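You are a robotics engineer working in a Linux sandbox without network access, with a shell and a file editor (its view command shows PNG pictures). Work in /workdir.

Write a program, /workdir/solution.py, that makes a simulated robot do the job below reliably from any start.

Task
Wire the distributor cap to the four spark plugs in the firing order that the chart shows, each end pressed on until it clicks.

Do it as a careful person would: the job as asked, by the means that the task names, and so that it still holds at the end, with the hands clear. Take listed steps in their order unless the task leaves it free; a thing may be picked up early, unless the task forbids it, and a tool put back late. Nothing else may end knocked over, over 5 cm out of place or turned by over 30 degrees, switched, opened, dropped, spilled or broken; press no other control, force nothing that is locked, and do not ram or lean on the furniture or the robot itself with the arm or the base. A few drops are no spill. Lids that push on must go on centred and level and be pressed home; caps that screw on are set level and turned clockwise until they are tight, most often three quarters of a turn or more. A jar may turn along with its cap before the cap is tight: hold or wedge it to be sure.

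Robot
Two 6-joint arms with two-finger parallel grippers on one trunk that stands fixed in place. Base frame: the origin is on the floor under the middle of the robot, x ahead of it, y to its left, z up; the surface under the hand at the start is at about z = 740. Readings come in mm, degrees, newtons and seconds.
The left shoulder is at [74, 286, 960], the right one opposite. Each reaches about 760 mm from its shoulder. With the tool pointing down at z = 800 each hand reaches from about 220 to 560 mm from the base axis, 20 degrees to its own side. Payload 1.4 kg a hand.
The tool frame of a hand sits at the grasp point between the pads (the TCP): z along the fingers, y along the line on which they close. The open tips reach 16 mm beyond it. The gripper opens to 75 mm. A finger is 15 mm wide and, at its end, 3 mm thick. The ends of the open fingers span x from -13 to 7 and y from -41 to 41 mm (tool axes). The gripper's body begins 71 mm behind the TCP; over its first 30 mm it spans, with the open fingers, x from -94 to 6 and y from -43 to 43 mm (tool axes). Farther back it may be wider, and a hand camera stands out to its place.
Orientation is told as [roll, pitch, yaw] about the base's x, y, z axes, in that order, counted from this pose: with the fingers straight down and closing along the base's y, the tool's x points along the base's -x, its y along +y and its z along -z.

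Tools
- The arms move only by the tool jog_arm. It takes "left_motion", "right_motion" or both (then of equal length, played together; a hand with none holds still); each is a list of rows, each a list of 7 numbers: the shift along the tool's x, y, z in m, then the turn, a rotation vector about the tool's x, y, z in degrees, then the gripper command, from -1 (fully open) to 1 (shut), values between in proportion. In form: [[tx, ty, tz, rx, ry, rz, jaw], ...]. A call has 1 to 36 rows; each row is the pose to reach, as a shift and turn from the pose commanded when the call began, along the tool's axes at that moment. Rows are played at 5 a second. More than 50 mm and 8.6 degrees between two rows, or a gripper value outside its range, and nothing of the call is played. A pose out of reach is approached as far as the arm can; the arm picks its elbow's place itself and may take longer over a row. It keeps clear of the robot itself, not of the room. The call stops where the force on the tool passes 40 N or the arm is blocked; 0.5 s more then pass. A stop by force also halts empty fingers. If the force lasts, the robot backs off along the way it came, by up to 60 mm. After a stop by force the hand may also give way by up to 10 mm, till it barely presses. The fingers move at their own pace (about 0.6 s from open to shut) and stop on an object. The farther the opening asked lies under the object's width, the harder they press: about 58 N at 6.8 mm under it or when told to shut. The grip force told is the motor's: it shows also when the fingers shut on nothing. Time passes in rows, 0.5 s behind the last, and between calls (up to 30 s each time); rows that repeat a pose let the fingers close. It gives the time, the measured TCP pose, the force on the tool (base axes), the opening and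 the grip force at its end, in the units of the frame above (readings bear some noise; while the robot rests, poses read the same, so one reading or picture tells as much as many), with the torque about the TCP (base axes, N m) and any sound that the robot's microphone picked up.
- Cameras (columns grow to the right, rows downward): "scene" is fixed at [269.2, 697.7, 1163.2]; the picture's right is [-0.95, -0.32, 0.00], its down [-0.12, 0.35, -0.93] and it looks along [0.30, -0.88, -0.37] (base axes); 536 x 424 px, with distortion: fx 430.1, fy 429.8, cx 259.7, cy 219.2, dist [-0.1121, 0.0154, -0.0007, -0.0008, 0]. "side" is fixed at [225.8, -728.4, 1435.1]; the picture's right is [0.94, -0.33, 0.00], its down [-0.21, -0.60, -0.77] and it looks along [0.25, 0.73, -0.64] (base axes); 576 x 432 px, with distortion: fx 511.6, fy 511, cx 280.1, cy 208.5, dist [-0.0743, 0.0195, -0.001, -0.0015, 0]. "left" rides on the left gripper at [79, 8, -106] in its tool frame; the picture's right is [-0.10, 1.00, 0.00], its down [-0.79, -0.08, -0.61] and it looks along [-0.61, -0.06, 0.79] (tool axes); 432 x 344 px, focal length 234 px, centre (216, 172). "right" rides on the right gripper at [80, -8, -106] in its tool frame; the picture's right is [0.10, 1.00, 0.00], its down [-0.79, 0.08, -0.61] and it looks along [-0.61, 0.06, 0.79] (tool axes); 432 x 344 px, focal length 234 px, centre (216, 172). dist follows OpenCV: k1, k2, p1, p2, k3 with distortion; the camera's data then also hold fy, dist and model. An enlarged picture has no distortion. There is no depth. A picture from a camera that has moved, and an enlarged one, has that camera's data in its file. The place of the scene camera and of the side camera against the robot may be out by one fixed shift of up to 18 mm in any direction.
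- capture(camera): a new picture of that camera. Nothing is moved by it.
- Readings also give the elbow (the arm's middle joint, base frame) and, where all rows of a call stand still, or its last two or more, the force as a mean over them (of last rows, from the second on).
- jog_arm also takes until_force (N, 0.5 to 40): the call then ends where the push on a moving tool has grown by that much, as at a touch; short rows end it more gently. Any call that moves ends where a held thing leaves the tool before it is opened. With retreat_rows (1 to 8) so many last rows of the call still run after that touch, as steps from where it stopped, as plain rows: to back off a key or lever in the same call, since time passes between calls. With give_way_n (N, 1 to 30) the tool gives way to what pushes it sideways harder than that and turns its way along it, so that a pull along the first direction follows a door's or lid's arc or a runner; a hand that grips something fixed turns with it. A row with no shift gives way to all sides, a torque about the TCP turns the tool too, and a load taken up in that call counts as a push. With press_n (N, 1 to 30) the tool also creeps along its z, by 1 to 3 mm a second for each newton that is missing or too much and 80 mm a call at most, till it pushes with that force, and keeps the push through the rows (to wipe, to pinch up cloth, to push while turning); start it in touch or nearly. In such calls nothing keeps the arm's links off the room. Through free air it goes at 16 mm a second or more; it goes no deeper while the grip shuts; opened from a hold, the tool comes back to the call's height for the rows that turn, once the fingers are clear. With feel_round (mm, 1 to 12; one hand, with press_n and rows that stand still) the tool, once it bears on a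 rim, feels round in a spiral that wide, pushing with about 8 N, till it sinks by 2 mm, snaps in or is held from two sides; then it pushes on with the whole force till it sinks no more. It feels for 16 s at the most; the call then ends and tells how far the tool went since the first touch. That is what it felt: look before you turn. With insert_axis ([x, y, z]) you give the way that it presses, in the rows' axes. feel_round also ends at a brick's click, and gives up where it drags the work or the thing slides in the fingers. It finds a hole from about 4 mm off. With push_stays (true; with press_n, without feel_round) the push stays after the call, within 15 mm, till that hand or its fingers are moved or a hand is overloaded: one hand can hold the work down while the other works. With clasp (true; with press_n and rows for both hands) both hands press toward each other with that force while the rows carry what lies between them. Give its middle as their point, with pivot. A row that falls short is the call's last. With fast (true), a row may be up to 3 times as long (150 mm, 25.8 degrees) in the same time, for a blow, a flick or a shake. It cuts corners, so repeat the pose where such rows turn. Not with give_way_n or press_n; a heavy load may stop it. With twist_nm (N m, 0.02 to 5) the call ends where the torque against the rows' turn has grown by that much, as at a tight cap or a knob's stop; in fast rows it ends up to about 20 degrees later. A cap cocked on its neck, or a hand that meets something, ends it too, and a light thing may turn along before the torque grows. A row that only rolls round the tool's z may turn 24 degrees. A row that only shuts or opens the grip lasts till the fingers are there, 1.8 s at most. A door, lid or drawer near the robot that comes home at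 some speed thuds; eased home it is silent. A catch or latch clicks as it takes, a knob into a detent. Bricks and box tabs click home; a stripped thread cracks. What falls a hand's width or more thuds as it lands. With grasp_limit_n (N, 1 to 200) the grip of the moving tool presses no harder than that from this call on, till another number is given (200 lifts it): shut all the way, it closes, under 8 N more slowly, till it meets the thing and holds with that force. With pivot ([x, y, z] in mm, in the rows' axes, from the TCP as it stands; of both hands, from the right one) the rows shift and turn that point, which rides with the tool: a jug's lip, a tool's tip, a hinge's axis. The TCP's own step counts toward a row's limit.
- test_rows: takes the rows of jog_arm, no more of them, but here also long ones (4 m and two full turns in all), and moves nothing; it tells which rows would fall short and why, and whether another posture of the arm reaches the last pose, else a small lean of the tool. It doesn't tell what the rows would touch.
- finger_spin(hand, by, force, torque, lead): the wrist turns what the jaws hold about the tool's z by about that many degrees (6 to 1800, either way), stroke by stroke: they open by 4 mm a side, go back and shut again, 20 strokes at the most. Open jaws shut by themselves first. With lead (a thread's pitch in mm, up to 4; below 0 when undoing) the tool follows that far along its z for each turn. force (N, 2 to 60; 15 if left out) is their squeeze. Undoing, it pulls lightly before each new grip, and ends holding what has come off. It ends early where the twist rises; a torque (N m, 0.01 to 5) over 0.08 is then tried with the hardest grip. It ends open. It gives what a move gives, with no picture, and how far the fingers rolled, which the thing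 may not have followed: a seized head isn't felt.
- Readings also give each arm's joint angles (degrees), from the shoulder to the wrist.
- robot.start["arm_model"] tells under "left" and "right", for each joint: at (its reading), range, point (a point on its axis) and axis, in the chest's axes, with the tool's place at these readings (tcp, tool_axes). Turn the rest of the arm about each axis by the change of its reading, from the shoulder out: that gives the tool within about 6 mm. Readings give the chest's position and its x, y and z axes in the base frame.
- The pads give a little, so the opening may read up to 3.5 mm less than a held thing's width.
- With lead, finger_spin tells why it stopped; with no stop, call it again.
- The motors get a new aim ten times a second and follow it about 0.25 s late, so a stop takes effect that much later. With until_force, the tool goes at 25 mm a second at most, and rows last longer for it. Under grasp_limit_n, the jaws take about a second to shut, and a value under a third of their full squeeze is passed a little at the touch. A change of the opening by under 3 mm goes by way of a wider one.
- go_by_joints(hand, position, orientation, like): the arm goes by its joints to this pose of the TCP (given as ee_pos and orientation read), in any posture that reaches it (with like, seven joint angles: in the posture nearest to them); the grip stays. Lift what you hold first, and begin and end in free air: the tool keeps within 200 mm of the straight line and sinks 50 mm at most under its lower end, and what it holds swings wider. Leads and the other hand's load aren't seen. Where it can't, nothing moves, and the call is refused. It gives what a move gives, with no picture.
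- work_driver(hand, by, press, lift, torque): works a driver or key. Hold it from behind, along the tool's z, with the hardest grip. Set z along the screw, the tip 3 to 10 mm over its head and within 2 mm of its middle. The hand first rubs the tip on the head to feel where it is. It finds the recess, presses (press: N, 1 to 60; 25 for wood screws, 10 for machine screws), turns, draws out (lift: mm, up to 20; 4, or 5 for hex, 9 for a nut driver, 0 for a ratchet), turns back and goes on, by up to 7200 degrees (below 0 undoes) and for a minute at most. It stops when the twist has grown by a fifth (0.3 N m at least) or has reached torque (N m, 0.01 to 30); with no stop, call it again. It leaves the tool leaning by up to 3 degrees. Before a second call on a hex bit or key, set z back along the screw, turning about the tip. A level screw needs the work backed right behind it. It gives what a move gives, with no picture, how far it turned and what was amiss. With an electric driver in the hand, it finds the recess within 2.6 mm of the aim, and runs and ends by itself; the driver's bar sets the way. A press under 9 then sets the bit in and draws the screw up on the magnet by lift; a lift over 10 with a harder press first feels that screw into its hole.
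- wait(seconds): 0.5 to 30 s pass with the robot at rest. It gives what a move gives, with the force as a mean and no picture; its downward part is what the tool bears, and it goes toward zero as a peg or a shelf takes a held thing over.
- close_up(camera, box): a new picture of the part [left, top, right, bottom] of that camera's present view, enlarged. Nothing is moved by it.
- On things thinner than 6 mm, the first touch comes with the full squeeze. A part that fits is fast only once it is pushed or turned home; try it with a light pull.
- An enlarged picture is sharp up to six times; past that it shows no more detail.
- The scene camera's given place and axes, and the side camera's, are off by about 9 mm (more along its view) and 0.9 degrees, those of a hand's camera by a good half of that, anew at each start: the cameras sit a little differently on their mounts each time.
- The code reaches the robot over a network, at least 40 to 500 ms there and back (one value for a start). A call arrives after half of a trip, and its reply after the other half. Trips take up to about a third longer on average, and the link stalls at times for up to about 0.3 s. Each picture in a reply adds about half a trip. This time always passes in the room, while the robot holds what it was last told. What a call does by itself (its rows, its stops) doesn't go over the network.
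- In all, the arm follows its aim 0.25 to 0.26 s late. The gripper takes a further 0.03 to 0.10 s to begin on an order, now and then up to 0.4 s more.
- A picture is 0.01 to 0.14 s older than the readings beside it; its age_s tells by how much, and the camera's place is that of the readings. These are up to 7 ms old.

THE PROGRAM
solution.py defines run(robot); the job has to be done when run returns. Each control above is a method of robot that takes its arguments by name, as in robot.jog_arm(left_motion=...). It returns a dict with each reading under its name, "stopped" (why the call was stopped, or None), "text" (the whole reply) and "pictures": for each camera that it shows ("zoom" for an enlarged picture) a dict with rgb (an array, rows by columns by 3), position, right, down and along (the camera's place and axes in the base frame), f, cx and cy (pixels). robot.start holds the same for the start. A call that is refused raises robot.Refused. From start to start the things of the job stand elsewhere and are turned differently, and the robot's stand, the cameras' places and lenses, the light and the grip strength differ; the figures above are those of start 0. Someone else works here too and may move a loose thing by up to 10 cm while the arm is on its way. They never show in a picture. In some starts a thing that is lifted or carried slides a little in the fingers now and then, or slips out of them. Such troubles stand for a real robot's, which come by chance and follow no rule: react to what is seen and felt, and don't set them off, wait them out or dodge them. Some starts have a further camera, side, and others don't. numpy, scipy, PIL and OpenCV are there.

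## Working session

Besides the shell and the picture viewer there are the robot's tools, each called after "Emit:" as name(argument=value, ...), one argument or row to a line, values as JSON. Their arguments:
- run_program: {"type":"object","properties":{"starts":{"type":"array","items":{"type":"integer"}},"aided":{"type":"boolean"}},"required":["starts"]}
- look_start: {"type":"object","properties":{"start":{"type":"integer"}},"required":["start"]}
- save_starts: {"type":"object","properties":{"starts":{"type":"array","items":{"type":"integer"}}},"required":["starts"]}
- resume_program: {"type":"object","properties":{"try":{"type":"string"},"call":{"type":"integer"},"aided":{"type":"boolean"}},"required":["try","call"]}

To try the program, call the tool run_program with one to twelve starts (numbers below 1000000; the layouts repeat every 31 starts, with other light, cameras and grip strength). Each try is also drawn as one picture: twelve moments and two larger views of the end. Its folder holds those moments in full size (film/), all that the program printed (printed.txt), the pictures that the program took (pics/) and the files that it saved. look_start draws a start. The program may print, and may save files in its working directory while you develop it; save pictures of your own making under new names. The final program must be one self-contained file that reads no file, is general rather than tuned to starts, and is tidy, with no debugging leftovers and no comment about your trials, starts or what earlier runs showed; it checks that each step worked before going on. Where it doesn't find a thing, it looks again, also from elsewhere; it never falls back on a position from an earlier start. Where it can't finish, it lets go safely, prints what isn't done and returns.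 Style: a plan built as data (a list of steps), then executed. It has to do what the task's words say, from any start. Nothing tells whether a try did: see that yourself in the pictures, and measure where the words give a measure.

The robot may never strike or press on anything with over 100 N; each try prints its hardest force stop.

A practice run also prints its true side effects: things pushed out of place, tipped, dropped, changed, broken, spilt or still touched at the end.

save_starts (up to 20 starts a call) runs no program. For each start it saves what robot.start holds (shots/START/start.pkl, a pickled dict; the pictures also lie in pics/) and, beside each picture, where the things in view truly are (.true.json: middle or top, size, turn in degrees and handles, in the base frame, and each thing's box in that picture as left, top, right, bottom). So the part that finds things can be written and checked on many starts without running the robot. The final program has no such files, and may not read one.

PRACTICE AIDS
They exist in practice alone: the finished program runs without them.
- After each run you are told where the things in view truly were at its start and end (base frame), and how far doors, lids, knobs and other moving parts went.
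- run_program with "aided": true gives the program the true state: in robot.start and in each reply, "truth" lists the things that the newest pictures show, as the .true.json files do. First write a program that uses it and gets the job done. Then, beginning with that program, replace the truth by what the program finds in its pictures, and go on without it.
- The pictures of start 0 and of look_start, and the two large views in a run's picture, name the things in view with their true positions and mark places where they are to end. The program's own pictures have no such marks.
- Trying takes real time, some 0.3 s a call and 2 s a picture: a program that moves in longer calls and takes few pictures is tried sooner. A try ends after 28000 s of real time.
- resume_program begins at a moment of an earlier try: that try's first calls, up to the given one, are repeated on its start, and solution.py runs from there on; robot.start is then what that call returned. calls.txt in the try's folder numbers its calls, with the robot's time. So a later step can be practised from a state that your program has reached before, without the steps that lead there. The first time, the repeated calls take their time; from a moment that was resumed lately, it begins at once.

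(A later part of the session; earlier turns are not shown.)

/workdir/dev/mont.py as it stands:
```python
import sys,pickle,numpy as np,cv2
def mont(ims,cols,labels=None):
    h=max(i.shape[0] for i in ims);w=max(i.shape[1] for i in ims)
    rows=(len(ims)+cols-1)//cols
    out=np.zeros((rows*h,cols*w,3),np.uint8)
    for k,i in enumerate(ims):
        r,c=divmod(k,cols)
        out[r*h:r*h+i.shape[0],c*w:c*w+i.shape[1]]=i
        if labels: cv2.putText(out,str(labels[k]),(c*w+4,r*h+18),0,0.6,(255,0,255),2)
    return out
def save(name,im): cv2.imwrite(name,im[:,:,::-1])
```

View /workdir/view/a.png

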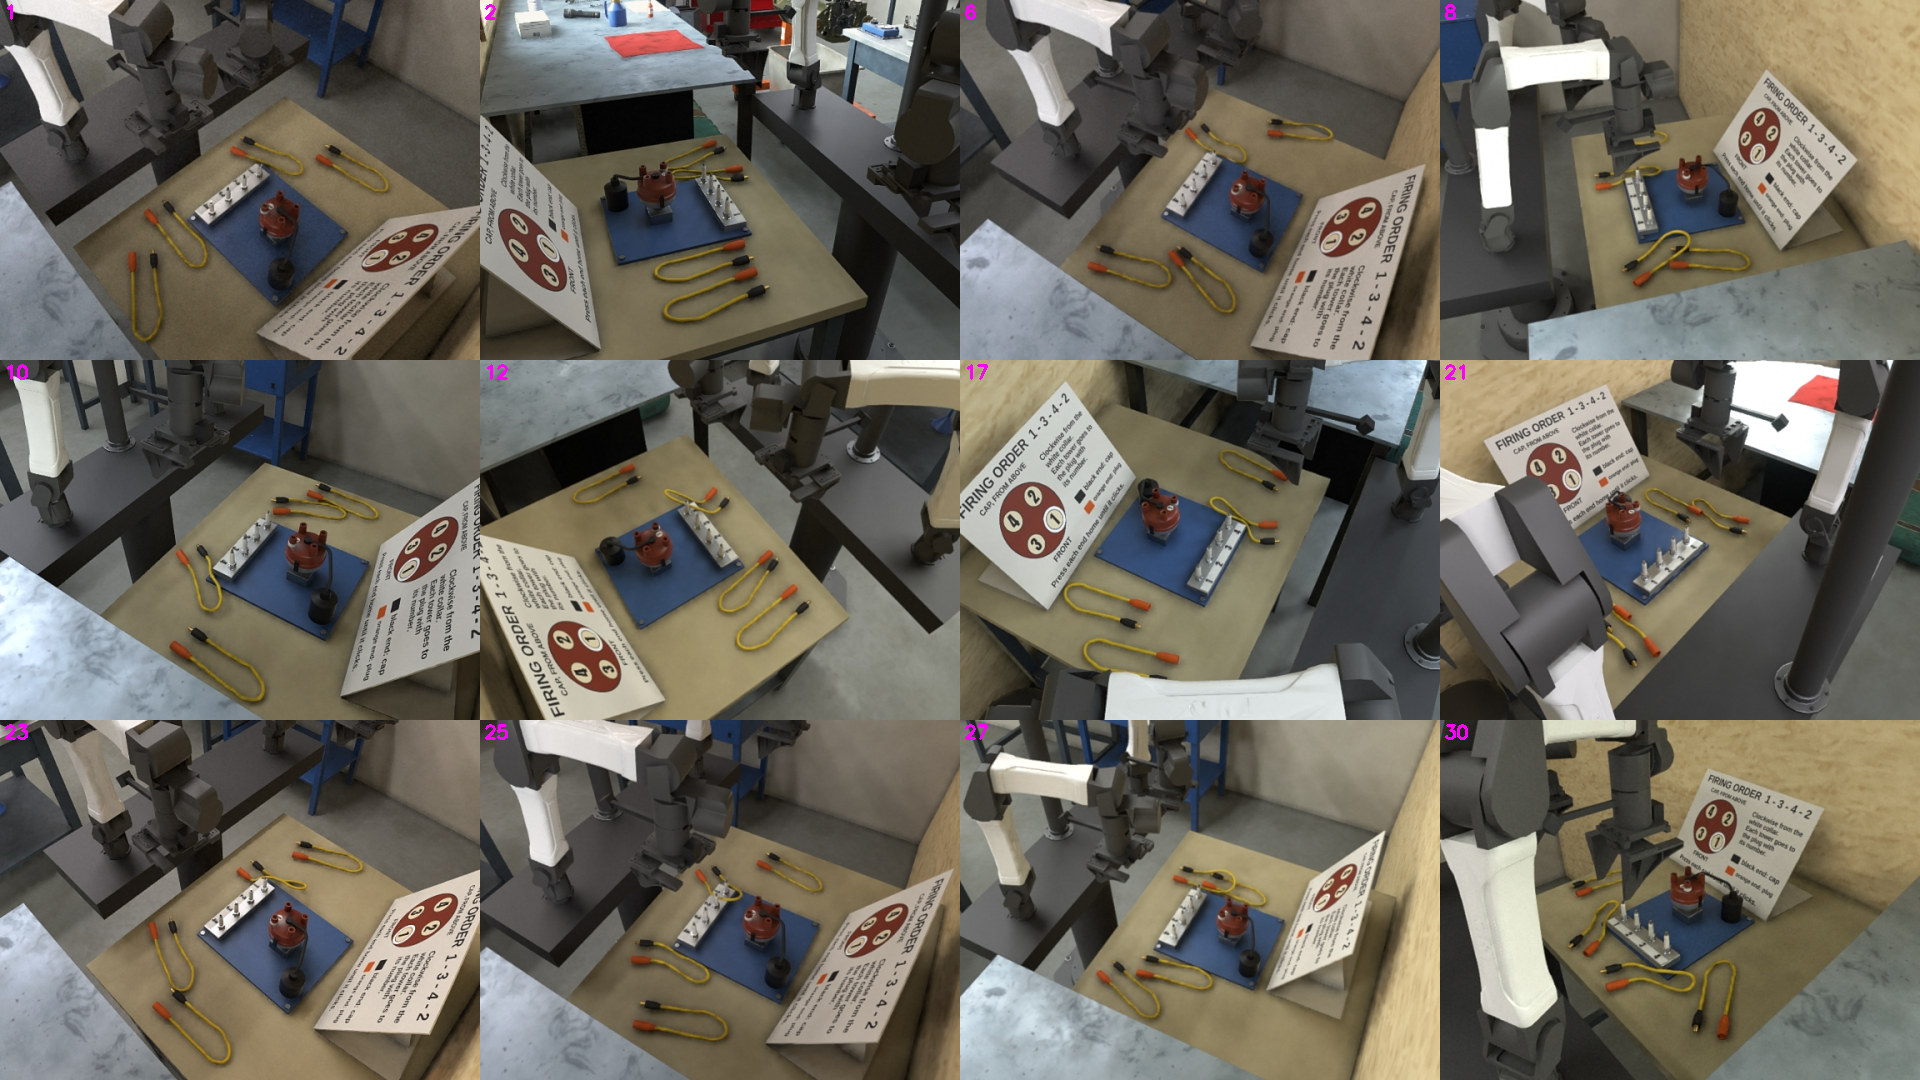

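```bash
cd /workdir; cat > dev/lib.py <<'E'
import numpy as np, pickle, cv2
from scipy.spatial.transform import Rotation as Rot
R0=np.diag([-1.,1,-1])
def unit(v): v=np.asarray(v,float); return v/np.linalg.norm(v)
def rv(v): return cv2.Rodrigues(np.asarray(v,float))[0]
def logR(R): return Rot.from_matrix(R).as_rotvec()
def T(R=np.eye(3),p=(0,0,0)):
    M=np.eye(4);M[:3,:3]=R;M[:3,3]=p;return M
def inv(M): return T(M[:3,:3].T,-M[:3,:3].T@M[:3,3])
def rpy(o): return Rot.from_euler('xyz',o,degrees=True).as_matrix()@R0
def pose(p,pitch=0,yaw=0,roll=0): return T(rpy([roll,pitch,yaw]),p)
def read(r,h): return T(rpy(r[h+'_orientation']),r[h+'_ee_pos'])
def campose(p): 
    R=np.array([p['right'],p['down'],p['along']]).T
    u,_,v=np.linalg.svd(R)
    return T(u@v,p['position'])
IDX=[0,1,3,4,5,6]
class Kin:
    def __init__(s,m,chest=(0,0,960)):
        s.q0=np.array(m['at'])[IDX];s.rng=np.array(m['range'])[IDX]
        s.pt=np.array(m['point'])[IDX]+chest;s.ax=np.array([unit(a) for a in np.array(m['axis'])[IDX]])
        u,_,v=np.linalg.svd(np.array(m['tool_axes']).T)
        s.M=T(u@v,np.array(m['tcp'])+chest)
    def fk(s,q,full=False):
        M=np.eye(4);P=[];A=[]
        for p,a,d in zip(s.pt,s.ax,np.radians(np.asarray(q)-s.q0)):
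            P.append(M[:3,:3]@p+M[:3,3]);A.append(M[:3,:3]@a)
            R=rv(a*d);M=M@T(R,p-R@p)
        M=M@s.M
        return (M,np.array(P),np.array(A)) if full else M
    def ik(s,G,q=None,n=60):
        q=np.array(s.q0 if q is None else q,float)
        for i in range(n):
            M,P,A=s.fk(q,True)
            e=np.r_[G[:3,3]-M[:3,3],200*logR(G[:3,:3]@M[:3,:3].T)]
            if np.linalg.norm(e)<0.05:break
            J=np.c_[np.cross(A,M[:3,3]-P),200*A].T
            dq=np.degrees(np.linalg.solve(J.T@J+100*np.eye(6),J.T@e))
            dq*=min(1,20/np.abs(dq).max())
            q=np.clip(q+dq,s.rng[:,0]+1,s.rng[:,1]-1)
        return q,np.linalg.norm(e)
class Bot:
    def __init__(s,robot):
        s.r=robot;s.last=robot.start;s.log=[];s.jaw={'left':-1,'right':-1};s.n=0
        s.kin={h:Kin(robot.start['arm_model'][h]) for h in s.jaw} if 'arm_model' in robot.start else None
        s.log.append(('start',{},robot.start))
    def call(s,name,tag='',**kw):
        r=getattr(s.r,name)(**kw);s.n+=1
        if 'time' in r: s.last=r
        s.log.append((name,dict(kw,tag=tag),r if 'time' in r else dict(s.last,**r)))
        return r
    def cur(s,h): return read(s.last,h)
    def rows(s,h,G,jaw=None,step=35,ang=7,n=None):
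        C=s.cur(h);D=inv(C)@G;w=np.degrees(logR(D[:3,:3]))
        if jaw is not None:s.jaw[h]=jaw
        n=n or int(max(1,np.ceil(np.linalg.norm(D[:3,3])/step),np.ceil(np.linalg.norm(w)/ang)))
        return [[*(D[:3,3]*k/n/1000),*(w*k/n),s.jaw[h]] for k in range(1,n+1)]
    def go(s,h,G,jaw=None,step=35,ang=7,hold=0,**kw):
        R=s.rows(h,G,jaw,step,ang);R+=[R[-1]]*hold
        r=s.call('jog_arm',**{h+'_motion':[[float(x) for x in a] for a in R]},**kw)
        D=inv(G)@s.cur(h)
        print(s.n,h,'err',(s.cur(h)[:3,3]-G[:3,3]).round(1),np.degrees(logR(D[:3,:3])).round(1),'F',r[h+'_force'],'w',r[h+'_width'],'q',r[h+'_joint angles'],r['stopped'],[ (k,v) for k,v in r.items() if 'short' in k or 'sound' in k])
        return r
    def grip(s,h,jaw,n=1,**kw):
        s.jaw[h]=jaw
        r=s.call('jog_arm',**{h+'_motion':[[0,0,0,0,0,0,jaw]]*n},**kw)
        print(s.n,h,'grip w',r[h+'_width'],r[h+'_gripper_force'],r['stopped'])
        return r
    def cap(s,c,tag=''): return s.call('capture',tag,camera=c)['pictures'][c]
    def zoom(s,c,box,tag=''): return s.call('close_up',tag,camera=c,box=[int(round(b)) for b in box])['pictures']['zoom']
    def save(s): pickle.dump(s.log,open('log.pkl','wb'))
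def proj(p,X,C=None):
    C=campose(p) if C is None else C
    Y=(np.asarray(X,float)-C[:3,3])@C[:3,:3]
    x=Y[...,0]/Y[...,2];y=Y[...,1]/Y[...,2]
    if 'dist' in p:
        k1,k2,p1,p2,k3=p['dist'];r2=x*x+y*y;k=1+k1*r2+k2*r2*r2+k3*r2**3
        x,y=x*k+2*p1*x*y+p2*(r2+2*x*x),y*k+p1*(r2+2*y*y)+2*p2*x*y
    return np.stack([p['f']*x+p['cx'],p.get('fy',p['f'])*y+p['cy']],-1)
def ray(p,uv,C=None):
    C=campose(p) if C is None else C
    uv=np.asarray(uv,float)
    x=(uv[...,0]-p['cx'])/p['f'];y=(uv[...,1]-p['cy'])/p.get('fy',p['f'])
    if 'dist' in p:
        xy=cv2.undistortPoints(np.stack([x,y],-1).reshape(-1,1,2),np.eye(3),np.array(p['dist'],float)).reshape(x.shape+(2,));x,y=xy[...,0],xy[...,1]
    return np.stack([x,y,np.ones_like(x)],-1)@C[:3,:3].T
def onz(p,uv,z,C=None):
    C=campose(p) if C is None else C
    d=ray(p,uv,C);return C[:3,3]+d*((z-C[2,3])/d[...,2])[...,None]
E
python3 -c "
import sys;sys.path.insert(0,'dev')
from lib import *
np.set_printoptions(suppress=True,precision=1,linewidth=200)
for i in range(31):
    d=pickle.load(open(f'shots/{i}/start.pkl','rb'))
    out=[]
    for c in ['scene','side']:
        p=d['pictures'][c];hsv=cv2.cvtColor(p['rgb'],cv2.COLOR_RGB2HSV)
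        m=((hsv[...,0]>98)&(hsv[...,0]<120)&(hsv[...,1]>110)&(hsv[...,2]>30)).astype(np.uint8)
        v,u=np.nonzero(m);X=onz(p,np.c_[u,v],746)
        X=X[(X[:,0]>200)&(X[:,0]<700)&(abs(X[:,1]+50)<350)]
        if len(X)>100: out.append(np.r_[np.percentile(X[:,0],[0.5,99.5]),np.percentile(X[:,1],[0.5,99.5])].round())
    print(i,*out,np.degrees(logR((inv(read(d,'left'))@campose(d['pictures']['left']))[:3,:3])),(inv(read(d,'left'))@campose(d['pictures']['left']))[:3,3],(inv(read(d,'right'))@campose(d['pictures']['right']))[:3,3])
"
```

```text
0 [ 387.  648. -189.   57.] [ 379.  661. -190.   56.] [-28.5 -31.3  91.7] [  79.     7.9 -107. ] [  79.7   -7.3 -106. ]
1 [ 343.  597. -178.   60.] [ 377.  612. -163.   77.] [-28.5 -31.4  91.8] [  78.7    7.8 -107.2] [  79.6   -7.2 -106.3]
2 [ 362.  648. -197.   49.] [ 385.  654. -189.   57.] [-28.5 -31.4  91.7] [  80.     8.5 -107.2] [  80.1   -8.4 -106.2]
3 [ 285.  541. -220.   26.] [ 280.  545. -176.   69.] [-28.4 -31.4  91.7] [  79.2    8.7 -107.3] [  80.3   -7.8 -106. ]
4 [ 410.  694. -156.  110.] [ 405.  674. -182.   65.] [-28.4 -31.3  91.8] [  79.5    7.2 -106.8] [  78.9   -7.5 -105.9]
5 [ 349.  559. -228.  -57.] [ 335.  604. -283.  -39.] [-28.5 -31.4  91.7] [  79.6    8.5 -106.8] [  80.2   -8.  -105.9]
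6 [ 337.  603. -273.  -56.] [ 379.  610. -286.  -40.] [-28.4 -31.3  91.7] [  80.1    8.4 -107.1] [  79.5   -8.8 -105.9]
7 [ 290.  537. -167.   71.] [ 325.  558. -199.   47.] [-28.4 -31.4  91.7] [  80.     7.6 -107.1] [  79.1   -8.3 -105.7]
8 [ 378.  618. -155.  -32.] [ 380.  632. -293.  -56.] [-28.5 -31.4  91.7] [  79.6    8.5 -106.9] [  80.1   -8.1 -105.8]
9 [ 278.  547. -195.   49.] [ 298.  562. -183.   61.] [-28.4 -31.5  91.8] [  78.7    7.3 -107.1] [  79.4   -7.1 -105.9]
10 [ 373.  658. -141.   96.] [ 431.  663. -187.   60.] [-28.5 -31.5  91.9] [  78.9    7.5 -106.8] [  79.5   -7.3 -105.9]
11 [ 301.  588. -221.   36.] [ 259.  546. -177.   75.] [-28.5 -31.3  91.8] [  79.1    8.5 -107.4] [  80.3   -7.5 -105.5]Traceback (most recent call last):
  File "<string>", line 11, in <module>
    v,u=np.nonzero(m);X=onz(p,np.c_[u,v],746)
                        ~~~^^^^^^^^^^^^^^^^^^
  File "/workdir/dev/lib.py", line 89, in onz
    d=ray(p,uv,C);return C[:3,3]+d*((z-C[2,3])/d[...,2])[...,None]
  File "/workdir/dev/lib.py", line 85, in ray
    xy=cv2.undistortPoints(np.stack([x,y],-1).reshape(-1,1,2),np.eye(3),np.array(p['dist'],float)).reshape(x.shape+(2,));x,y=xy[...,0],xy[...,1]
       ~~~~~~~~~~~~~~~~~~~^^^^^^^^^^^^^^^^^^^^^^^^^^^^^^^^^^^^^^^^^^^^^^^^^^^^^^^^^^^^^^^^^^^^^^^^
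cv2.error: OpenCV(4.12.0) /io/opencv/modules/calib3d/src/undistort.dispatch.cpp:347: error: (-215:Assertion failed) CV_IS_MAT(_src) && CV_IS_MAT(_dst) && (_src->rows == 1 || _src->cols == 1) && (_dst->rows == 1 || _dst->cols == 1) && _src->cols + _src->rows - 1 == _dst->rows + _dst->cols - 1 && (CV_MAT_TYPE(_src->type) == CV_32FC2 || CV_MAT_TYPE(_src->type) == CV_64FC2) && (CV_MAT_TYPE(_dst->type) == CV_32FC2 || CV_MAT_TYPE(_dst->type) == CV_64FC2) in function 'cvUndistortPointsInternal'
```

```bash
cd /workdir; cat > solution.py <<'E'
import sys; sys.path.insert(0,'/workdir/dev')
from lib import *
np.set_printoptions(suppress=True,precision=1,linewidth=200)
def run(robot):
    b=Bot(robot)
    try: main(b)
    finally: b.save()
def main(b):
    b.go('left',pose([280,300,1010]))
    for P,pi,ya in [([400,-80,1000],20,0),([440,-70,960],20,0),([380,-70,930],0,0),([400,-150,930],0,35),([420,0,930],0,-35),([330,-110,900],-35,30),([400,-110,910],-50,30),([500,-200,950],10,60)]:
        b.go('right',pose(P,pi,ya),hold=1);b.cap('right')
    b.go('right',pose([300,-300,1010]))
    for P,pi,ya in [([400,-40,1000],20,0),([380,-40,930],0,0),([400,20,930],0,-35),([330,-20,900],-35,-40),([420,-10,910],-50,-40),([480,60,950],10,-60)]:
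        b.go('left',pose(P,pi,ya),hold=1);b.cap('left')
    b.go('left',pose([280,200,1010]))
    b.go('left',pose([307,215,850],25,22),jaw=0,hold=1);b.cap('left')
    b.go('left',pose([307,215,790],25,22),hold=1);b.cap('left');b.cap('scene')
E
```

```text
(no output)
```

Emit:
run_program(
  starts=[0],
)

```text
start 0: the program ran to its end; ended at 37 s after 36 calls; force stops 0; side effects: none; picture: runs/004_start0/film.png
truly, at the start (base frame, mm): ignition lead middle [409.0, 230.0, 745.0]; black lead end middle [307.0, 215.0, 748.0], turned -68.0 degrees; orange lead end middle [325.0, 170.0, 749.0], turned -68.0 degrees; ignition lead middle [391.0, 90.0, 745.0]; black lead end middle [289.0, 99.0, 748.0], turned -83.0 degrees; orange lead end middle [295.0, 51.0, 749.0], turned -83.0 degrees; ignition lead middle [431.0, -266.0, 745.0]; black lead end middle [348.0, -205.0, 748.0], turned -113.0 degrees; orange lead end middle [330.0, -249.0, 749.0], turned -113.0 degrees; ignition lead middle [594.0, -353.0, 745.0]; black lead end middle [491.0, -350.0, 748.0], turned -78.0 degrees; orange lead end middle [502.0, -397.0, 749.0], turned -78.0 degrees
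truly, at the end (base frame, mm): ignition lead middle [409.0, 230.0, 745.0]; black lead end middle [307.0, 215.0, 748.0], turned -68.0 degrees; orange lead end middle [325.0, 170.0, 749.0], turned -68.0 degrees; ignition lead middle [391.0, 90.0, 745.0]; black lead end middle [289.0, 99.0, 748.0], turned -83.0 degrees; orange lead end middle [295.0, 51.0, 749.0], turned -83.0 degrees; ignition lead middle [431.0, -266.0, 745.0]; black lead end middle [348.0, -205.0, 748.0], turned -113.0 degrees; orange lead end middle [330.0, -249.0, 749.0], turned -113.0 degrees; ignition lead middle [594.0, -353.0, 745.0]; black lead end middle [491.0, -350.0, 748.0], turned -78.0 degrees; orange lead end middle [502.0, -397.0, 749.0], turned -78.0 degrees
1 left err [ 1.7  0.9 -0.7] [-0.5  0.2  0. ] F [3.3, -0.1, 1.7] w 75.0 q [0.1, -1.0, 0.0, 99.0, 82.2, 90.5, 0.1] None []
2 right err [-82.3 -52.4   8.2] [ -0.2 -16.8  -0.3] F [-5.0, -1.4, -2.0] w 75.0 q [28.2, 19.2, 0.0, 76.3, 87.2, 88.3, 27.9] None []
4 right err [-118.4  -61.    46.2] [ -0.3 -16.4  -0.4] F [-6.1, -1.7, -3.4] w 75.0 q [28.0, 20.4, 0.0, 75.2, 87.4, 88.0, 27.7] None []
6 right err [-1.1 -0.2  0.8] [-0.2  0.7  0.1] F [-1.2, -1.9, -1.3] w 75.0 q [32.1, 37.2, 0.0, 66.6, 76.8, 89.5, 32.2] None []
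8 right err [-0.6  4.  -3. ] [ 0.1  0.1 -0. ] F [1.8, 0.9, 1.6] w 75.0 q [25.6, 33.2, 0.0, 73.6, 73.3, 90.1, -9.4] None []
10 right err [ 0.4 -3.4  2.9] [-0.9 -0.2 -0.1] F [-2.0, -0.4, -0.6] w 75.0 q [34.3, 52.8, 0.0, 38.7, 87.7, 89.9, 69.2] None []
12 right err [0.6 1.5 1.6] [ 0.6  0.9 -0. ] F [1.3, 1.3, 0.5] w 75.0 q [36.7, -4.0, 0.0, 130.6, 19.6, 94.4, 5.6] None []
14 right err [ 0.2 -0.1  1.9] [-0.2 -0.5  0.2] F [-0.2, 0.2, 0.4] w 75.0 q [28.7, -1.5, 0.0, 135.0, -4.0, 88.8, -0.6] None []
16 right err [-18.2  15.1  -7.7] [ 1.7 -9.   4.1] F [0.2, 0.7, -0.6] w 75.0 q [19.5, 50.0, 0.0, 41.8, 87.6, 92.2, -36.6] None []
18 right err [ 4.7 -0.8  0.3] [ 0.4 -0.3  0. ] F [2.7, 0.6, -0.2] w 75.0 q [0.1, 3.6, 0.0, 93.9, 82.2, 90.4, 0.0] None []
19 left err [-83.9 238.9   6.3] [  0.1 -14.4   0.1] F [-2.2, 1.0, -1.8] w 75.0 q [17.7, 14.9, 0.0, 83.0, 87.5, 88.2, 17.5] None []
21 left err [-11.4  39.1  14.7] [ 0.7  0.8 -0. ] F [-3.4, 3.7, -1.4] w 75.0 q [40.1, 48.0, 0.0, 44.8, 87.2, 88.9, 40.1] None []
23 left err [-6.4 -2.1 -2.9] [ 0.1 -0.  -3.1] F [-2.7, 2.5, -1.3] w 75.0 q [39.4, 53.9, 0.0, 37.9, 88.1, 90.0, 7.6] None []
25 left err [ 1.7  1.4 -1.4] [ 0.1  0.3 -0.1] F [1.6, -0.6, 0.5] w 75.0 q [51.1, 14.4, 0.0, 111.3, 20.1, 96.2, 9.2] None []
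27 left err [-2.8 -1.3  3.5] [-0.6 -0.4  0.1] F [0.8, -0.1, 1.2] w 75.0 q [41.6, 15.7, 0.0, 114.8, -0.9, 91.8, 0.9] None []
29 left err [-20.6 -19.9 -12. ] [ -2.3 -18.1  -5.6] F [-6.7, 3.8, -2.2] w 75.0 q [34.6, 57.3, 0.0, 28.1, 86.1, 89.4, -20.0] None []
31 left err [ 7.3 -0.6 -1.4] [-0.4 -0.1  0.9] F [2.4, -1.6, 1.8] w 75.0 q [20.7, 4.1, 0.0, 93.8, 82.2, 90.4, 19.8] None []
32 left err [-4.4  2.6  1.4] [-0.   0.1 -0.4] F [-3.9, 1.2, 0.4] w 37.9 q [6.8, 32.1, 0.0, 103.2, 67.1, 78.3, 26.8] None []
34 left err [ 1.2 -0.4  1.9] [ 0.4 -0.3 -0.2] F [0.1, 0.2, 0.6] w 37.9 q [7.1, 40.4, 0.0, 105.1, 56.2, 78.0, 27.0] None []
```

```bash
cd /workdir; cat > dev/show.py <<'E'
import sys,glob;sys.path.insert(0,'/workdir/dev')
from mont import *
import os
# show.py run cols scale [call numbers or a-b]
run=sorted(glob.glob(f'/workdir/runs/{sys.argv[1]}*'))[-1];cols=int(sys.argv[2]);sc=float(sys.argv[3])
fs=sorted(glob.glob(run+'/pics/*.png'))
sel=set()
for a in sys.argv[4:]:
    if '-' in a: x,y=a.split('-');sel|=set(range(int(x),int(y)+1))
    else: sel.add(int(a))
if sel: fs=[f for f in fs if int(os.path.basename(f).split('_')[0]) in sel]
ims=[cv2.imread(f)[:,:,::-1] for f in fs]
ims=[cv2.resize(i,(int(432*sc),int(i.shape[0]*432*sc/i.shape[1])),interpolation=cv2.INTER_AREA if 432*sc<=i.shape[1] else cv2.INTER_CUBIC) for i in ims]
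save('/workdir/view/a.png',mont(ims,cols,[os.path.basename(f)[:-4] for f in fs]))
E
ls runs/004_start0/pics | grep png | tr '\n' ' '; python3 dev/show.py 004 4 1 1-40
```

```text
000_left.png 000_right.png 000_scene.png 000_side.png 003_right.png 005_right.png 008_right.png 010_right.png 013_right.png 015_right.png 017_right.png 020_right.png 023_left.png 026_left.png 028_left.png 030_left.png 033_left.png 035_left.png 039_left.png 041_left.png 042_scene.png 
```

View /workdir/view/a.png

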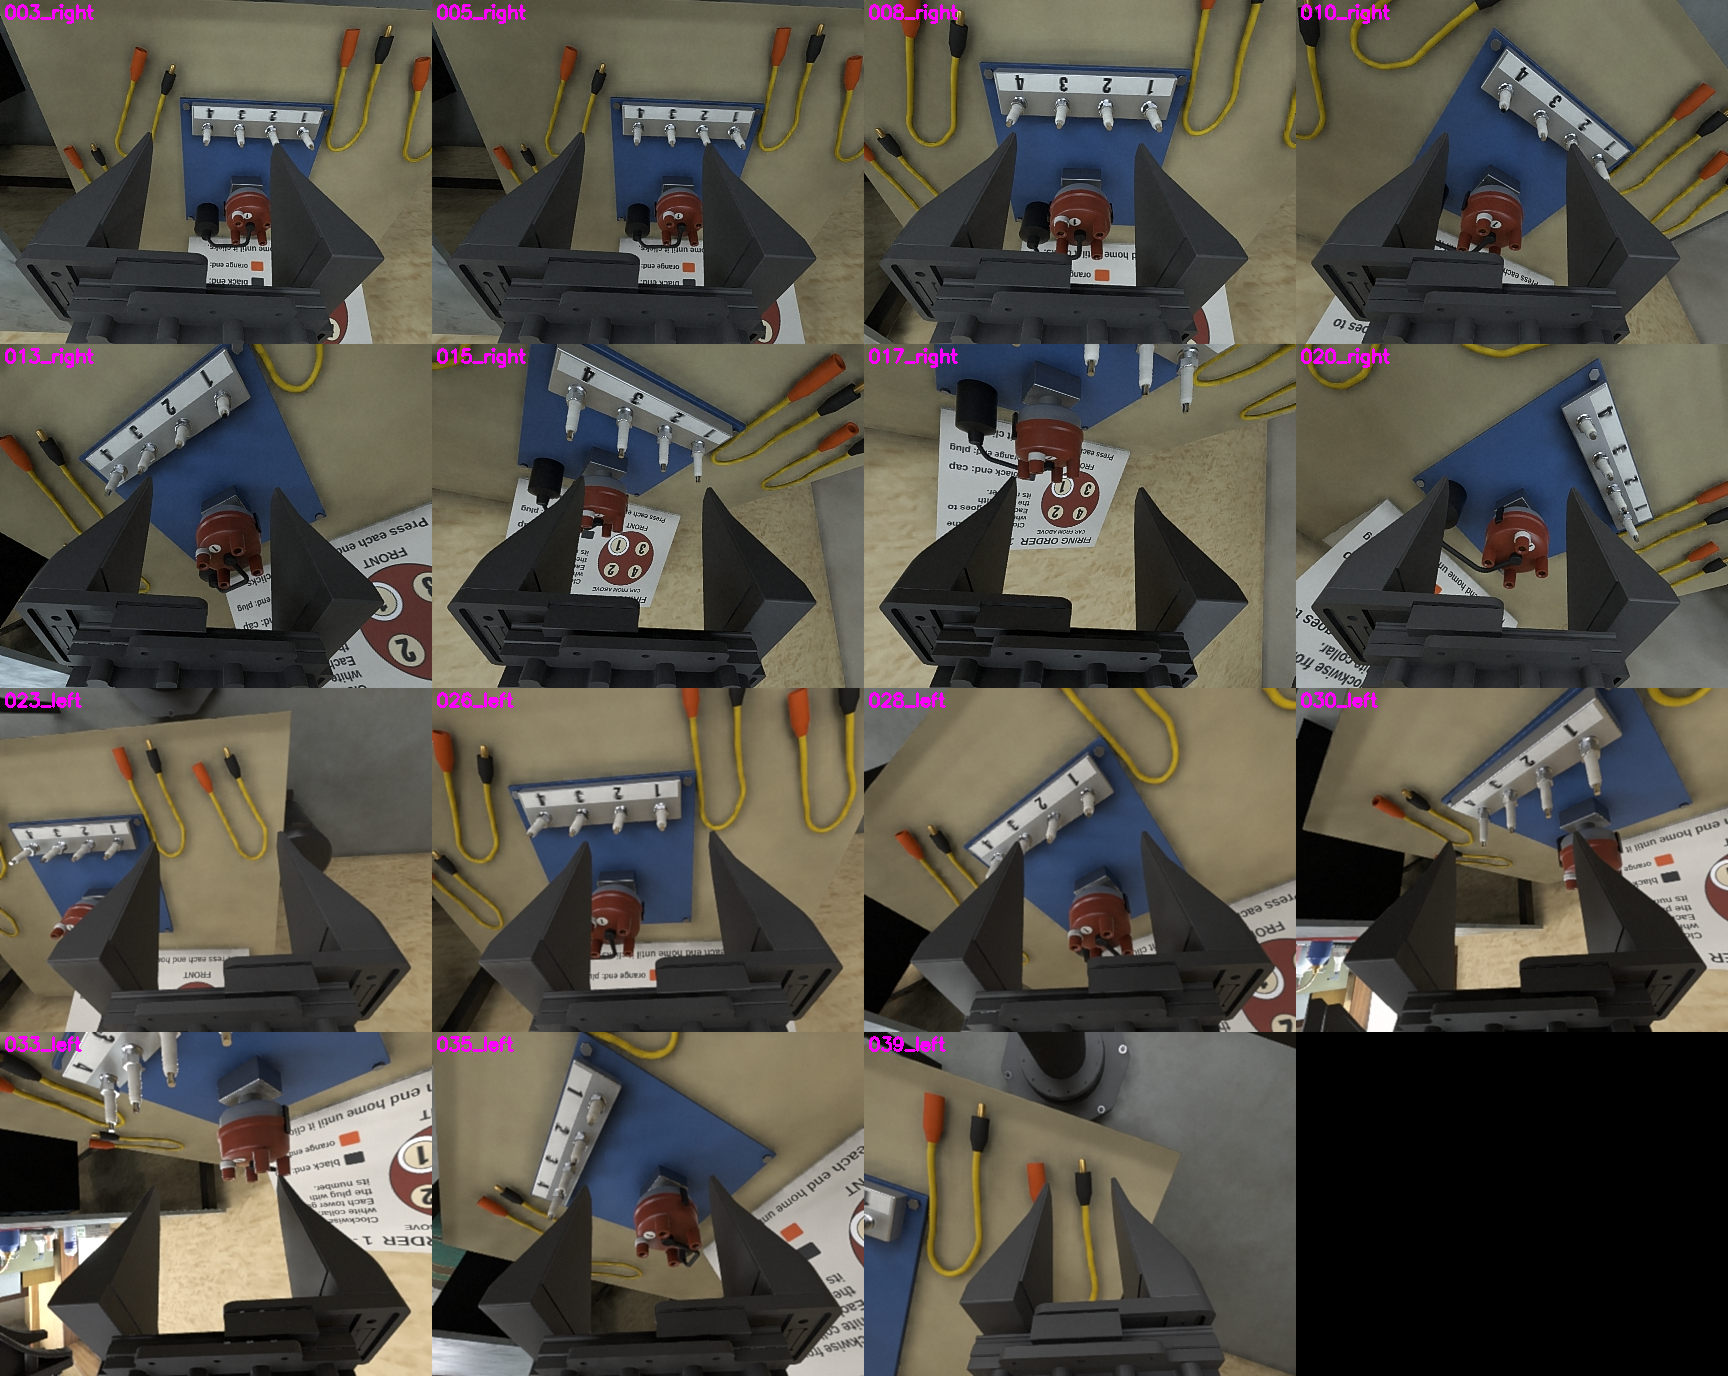

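```bash
cd /workdir; cat > solution.py <<'E'
import sys; sys.path.insert(0,'/workdir/dev')
from lib import *
np.set_printoptions(suppress=True,precision=1,linewidth=200)
def run(robot):
    b=Bot(robot)
    try: main(b)
    finally: b.save()
def main(b):
    b.go('left',pose([280,200,1010]))
    b.go('left',pose([307,215,850],15,22),jaw=0,hold=1)
    b.go('left',pose([309,216,790],28,22),hold=1);b.cap('left')
    b.go('left',pose([309,216,752],28,22),hold=1,until_force=12);b.cap('left');b.zoom('scene',[250,250,450,420])
    b.grip('left',1);b.cap('left')
    b.go('left',pose([309,216,800],20,22),hold=1);b.cap('scene')
    b.go('left',pose([330,216,880],0,10),hold=1);b.cap('scene')
    b.go('left',pose([350,200,1000],0,0),hold=1);b.cap('scene')
    b.go('left',pose([350,200,1100],-20,0),hold=1);b.cap('scene');b.cap('side')
    b.go('left',pose([400,200,1000],-60,0),hold=1);b.cap('scene');b.cap('side');b.cap('left')
    b.go('left',pose([400,200,860],-60,0),hold=1);b.cap('scene');b.cap('side');b.cap('left')
E
```

```text
(no output)
```

Emit:
run_program(
  starts=[0],
)

```text
start 0: the program ran to its end; ended at 19 s after 26 calls; force stops 0; side effects: ig lead a is still touched; picture: runs/005_start0/film.png
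truly, at the start (base frame, mm): ignition lead middle [409.0, 230.0, 745.0]; black lead end middle [307.0, 215.0, 748.0], turned -68.0 degrees; orange lead end middle [325.0, 170.0, 749.0], turned -68.0 degrees; ignition lead middle [391.0, 90.0, 745.0]; black lead end middle [289.0, 99.0, 748.0], turned -83.0 degrees; orange lead end middle [295.0, 51.0, 749.0], turned -83.0 degrees; ignition lead middle [431.0, -266.0, 745.0]; black lead end middle [348.0, -205.0, 748.0], turned -113.0 degrees; orange lead end middle [330.0, -249.0, 749.0], turned -113.0 degrees; ignition lead middle [594.0, -353.0, 745.0]; black lead end middle [491.0, -350.0, 748.0], turned -78.0 degrees; orange lead end middle [502.0, -397.0, 749.0], turned -78.0 degrees
truly, at the end (base frame, mm): ignition lead middle [423.0, 163.0, 938.0]; black lead end middle [411.0, 202.0, 854.0], turned -87.0 degrees; orange lead end middle [421.0, 163.0, 829.0], turned -87.0 degrees; ignition lead middle [391.0, 90.0, 745.0]; black lead end middle [289.0, 99.0, 748.0], turned -83.0 degrees; orange lead end middle [295.0, 51.0, 749.0], turned -83.0 degrees; ignition lead middle [431.0, -266.0, 745.0]; black lead end middle [348.0, -205.0, 748.0], turned -113.0 degrees; orange lead end middle [330.0, -249.0, 749.0], turned -113.0 degrees; ignition lead middle [594.0, -353.0, 745.0]; black lead end middle [491.0, -350.0, 748.0], turned -78.0 degrees; orange lead end middle [502.0, -397.0, 749.0], turned -78.0 degrees
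1 left err [1.1 0.8 1.5] [-0.1  0.2  0. ] F [3.5, -1.2, 1.9] w 75.0 q [20.6, 2.9, 0.0, 94.5, 82.8, 90.0, 20.5] None []
2 left err [ 1.9 -0.8 -0.2] [-0.1 -0.5  0.3] F [0.1, 0.5, 1.2] w 37.9 q [9.5, 24.6, 0.0, 109.5, 58.3, 82.6, 30.4] None []
3 left err [-2.2 -1.2 -1.4] [-0.  -0.1 -0.2] F [-1.5, 0.0, 1.5] w 37.9 q [6.6, 43.5, 0.0, 102.5, 59.0, 77.0, 25.9] None []
5 left err [-2.4  0.4  1.8] [-0.1  0.5 -0.3] F [-0.3, 0.0, 1.6] w 37.9 q [6.3, 49.3, 0.0, 102.1, 54.1, 77.0, 25.6] None []
8 left grip w 15.6 57.9 None
10 left err [ 0.7  0.4 -3.1] [ 0.1  0.2 -0.1] F [0.0, -0.1, 0.7] w 15.6 q [7.7, 36.2, 0.0, 108.3, 53.2, 80.0, 28.2] None []
12 left err [-0.9 -0.9 -0.7] [ 0.1  0.5 -0.7] F [0.2, 0.0, -1.1] w 15.6 q [13.7, 15.4, 0.0, 110.6, 54.5, 89.8, 24.3] None []
14 left err [-1.7  0.2  1.7] [-0.1 -0.4  0.2] F [-1.8, 0.9, -1.1] w 15.6 q [16.9, 16.5, 0.0, 80.7, 82.5, 90.2, 16.7] None []
16 left err [ 0.9 -0.3 -5.9] [0.1 0.8 0.8] F [-0.5, -0.1, -1.7] w 15.6 q [19.9, 5.8, 0.0, 71.2, 84.7, 96.3, 18.1] None []
19 left err [0.4 0.4 4.9] [-0.3 -0.   0. ] F [0.3, -0.1, -0.1] w 15.6 q [24.7, -20.1, 0.0, 133.5, 9.2, 111.5, 12.9] None []
23 left err [ 2.3 -1.9  3. ] [ 0.  -0.7 -0. ] F [-0.2, 0.1, 1.4] w 15.6 q [25.0, 1.6, 0.0, 155.4, -35.2, 111.6, 12.9] None []
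```

```bash
cd /workdir; python3 dev/show.py 005 4 1 1-40
```

```text
(no output)
```

View /workdir/view/a.png

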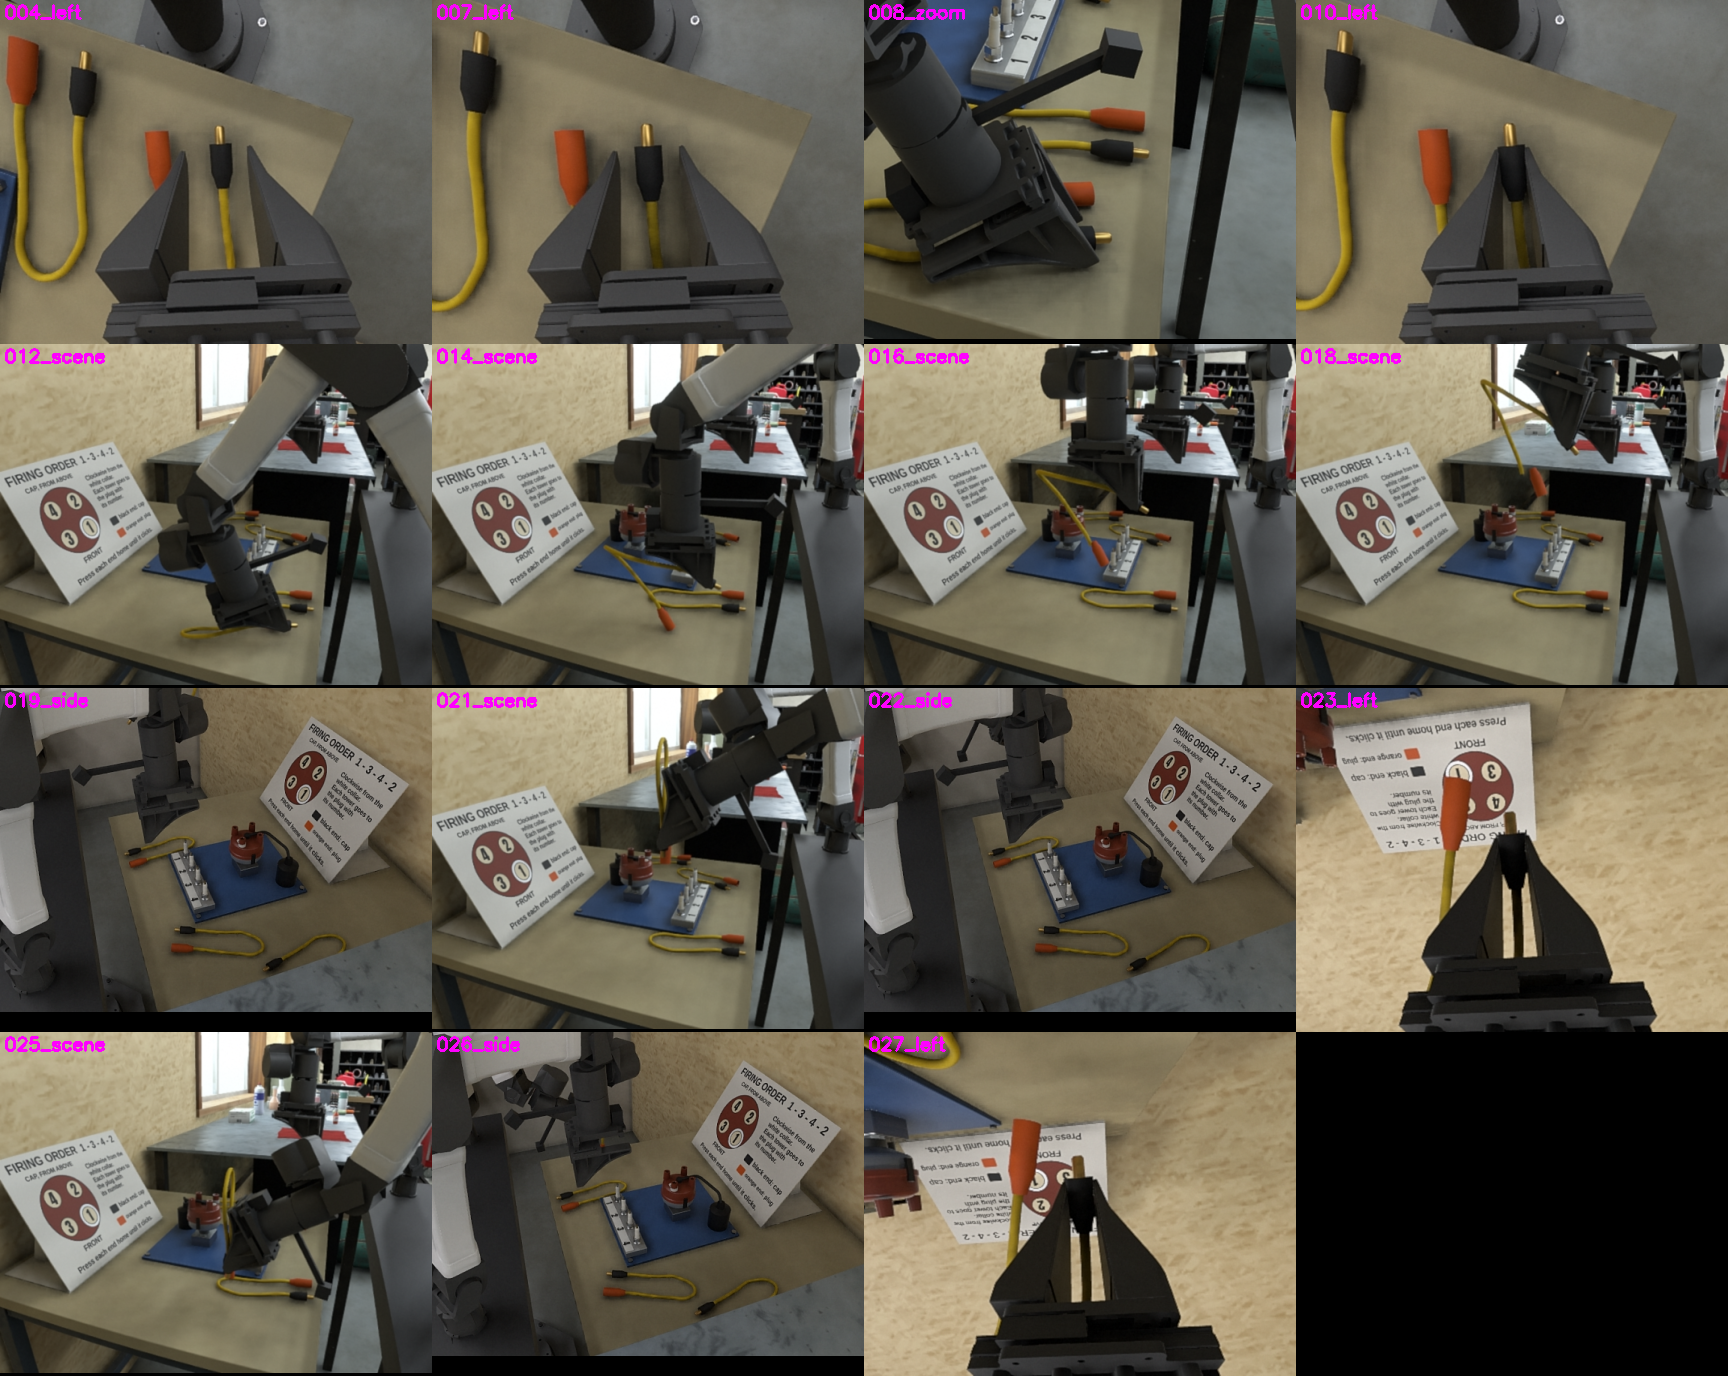

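```bash
cd /workdir; cat > solution.py <<'E'
import sys; sys.path.insert(0,'/workdir/dev')
from lib import *
np.set_printoptions(suppress=True,precision=1,linewidth=200)
def run(robot):
    b=Bot(robot)
    try: main(b)
    finally: b.save()
def zat(b,c,p,X,z):
    u=proj(p,X);w=216/z;h=172/z
    u=np.clip(u,[w,h],[432-w,344-h])
    return b.zoom(c,[u[0]-w,u[1]-h,u[0]+w,u[1]+h])
def main(b):
    b.go('left',pose([280,300,1010]))
    cap=np.array([545,-65,835.]);pl=np.array([425,-65,795.])
    for P,pi,ya in [([420,-65,930],0,0),([520,-65,930],8,0),([500,-130,900],-55,45),([385,-130,860],-50,20)]:
        b.go('right',pose(P,pi,ya),hold=1);p=b.cap('right')
        zat(b,'right',p,cap,2.5);zat(b,'right',p,pl+[0,-45,0],2.5);zat(b,'right',p,pl+[0,45,0],2.5)
    b.go('right',pose([300,-200,950]))
    b.go('right',pose([348,-205,800],15,-23),hold=1);p=b.cap('right')
    zat(b,'right',p,[348,-205,748],4);zat(b,'right',p,[330,-249,748],4)
    b.zoom('right',[120,100,320,260])
    b.grip('right',0);b.zoom('right',[120,100,320,260]);b.grip('right',1);b.zoom('right',[120,100,320,260]);b.cap('right')
E
```

```text
(no output)
```

Emit:
run_program(
  starts=[0],
)

```text
start 0: the program ran to its end; ended at 18 s after 32 calls; force stops 0; side effects: none; picture: runs/006_start0/film.png
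truly, at the start (base frame, mm): ignition lead middle [409.0, 230.0, 745.0]; black lead end middle [307.0, 215.0, 748.0], turned -68.0 degrees; orange lead end middle [325.0, 170.0, 749.0], turned -68.0 degrees; ignition lead middle [391.0, 90.0, 745.0]; black lead end middle [289.0, 99.0, 748.0], turned -83.0 degrees; orange lead end middle [295.0, 51.0, 749.0], turned -83.0 degrees; ignition lead middle [431.0, -266.0, 745.0]; black lead end middle [348.0, -205.0, 748.0], turned -113.0 degrees; orange lead end middle [330.0, -249.0, 749.0], turned -113.0 degrees; ignition lead middle [594.0, -353.0, 745.0]; black lead end middle [491.0, -350.0, 748.0], turned -78.0 degrees; orange lead end middle [502.0, -397.0, 749.0], turned -78.0 degrees
truly, at the end (base frame, mm): ignition lead middle [409.0, 230.0, 745.0]; black lead end middle [307.0, 215.0, 748.0], turned -68.0 degrees; orange lead end middle [325.0, 170.0, 749.0], turned -68.0 degrees; ignition lead middle [391.0, 90.0, 745.0]; black lead end middle [289.0, 99.0, 748.0], turned -83.0 degrees; orange lead end middle [295.0, 51.0, 749.0], turned -83.0 degrees; ignition lead middle [431.0, -266.0, 745.0]; black lead end middle [348.0, -205.0, 748.0], turned -113.0 degrees; orange lead end middle [330.0, -249.0, 749.0], turned -113.0 degrees; ignition lead middle [594.0, -353.0, 745.0]; black lead end middle [491.0, -350.0, 748.0], turned -78.0 degrees; orange lead end middle [502.0, -397.0, 749.0], turned -78.0 degrees
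1 left err [ 1.6  0.7 -0.7] [-0.5  0.3  0. ] F [0.5, -0.1, -1.3] w 75.0 q [0.2, -0.9, 0.0, 98.9, 82.3, 90.5, 0.2] None []
2 right err [ 1.1 -1.1  0. ] [-0.3 -0.1 -0.2] F [-5.2, -2.3, -1.1] w 75.0 q [29.9, 48.3, 0.0, 47.6, 83.9, 89.8, 29.8] None []
7 right err [-89.9   0.2  -1.3] [-0.1 -7.7 -0.1] F [-9.2, -3.7, -3.1] w 75.0 q [29.5, 52.6, 0.0, 40.1, 87.6, 89.7, 29.4] None []
12 right err [-1.2 -0.1 -0.9] [0.2 0.7 0.5] F [2.5, 2.4, 0.3] w 75.0 q [14.4, 17.9, 0.0, 117.4, -5.5, 65.6, -18.6] None []
17 right err [ 2.5 -0.2  0.7] [-0.3 -0.1 -0.3] F [1.8, 1.1, 0.2] w 75.0 q [30.0, 2.7, 0.0, 145.0, -17.4, 97.4, 6.1] None []
22 right err [-4.3 -1.6 -1.8] [-0.3 -0.5 -0.1] F [-5.1, -2.2, -1.9] w 75.0 q [19.3, 5.3, 0.0, 106.2, 67.9, 89.9, 19.2] None []
23 right err [-0.4 -1.2  1.8] [ 0.2 -0.  -0.1] F [-3.2, -0.5, 1.0] w 75.0 q [9.4, 37.9, 0.0, 101.1, 54.0, 82.2, 31.4] None []
28 right grip w 37.9 0.0 None
30 right grip w 0.0 45.1 None
```

```bash
cd /workdir; python3 dev/show.py 006 4 1 1-60
```

```text
(no output)
```

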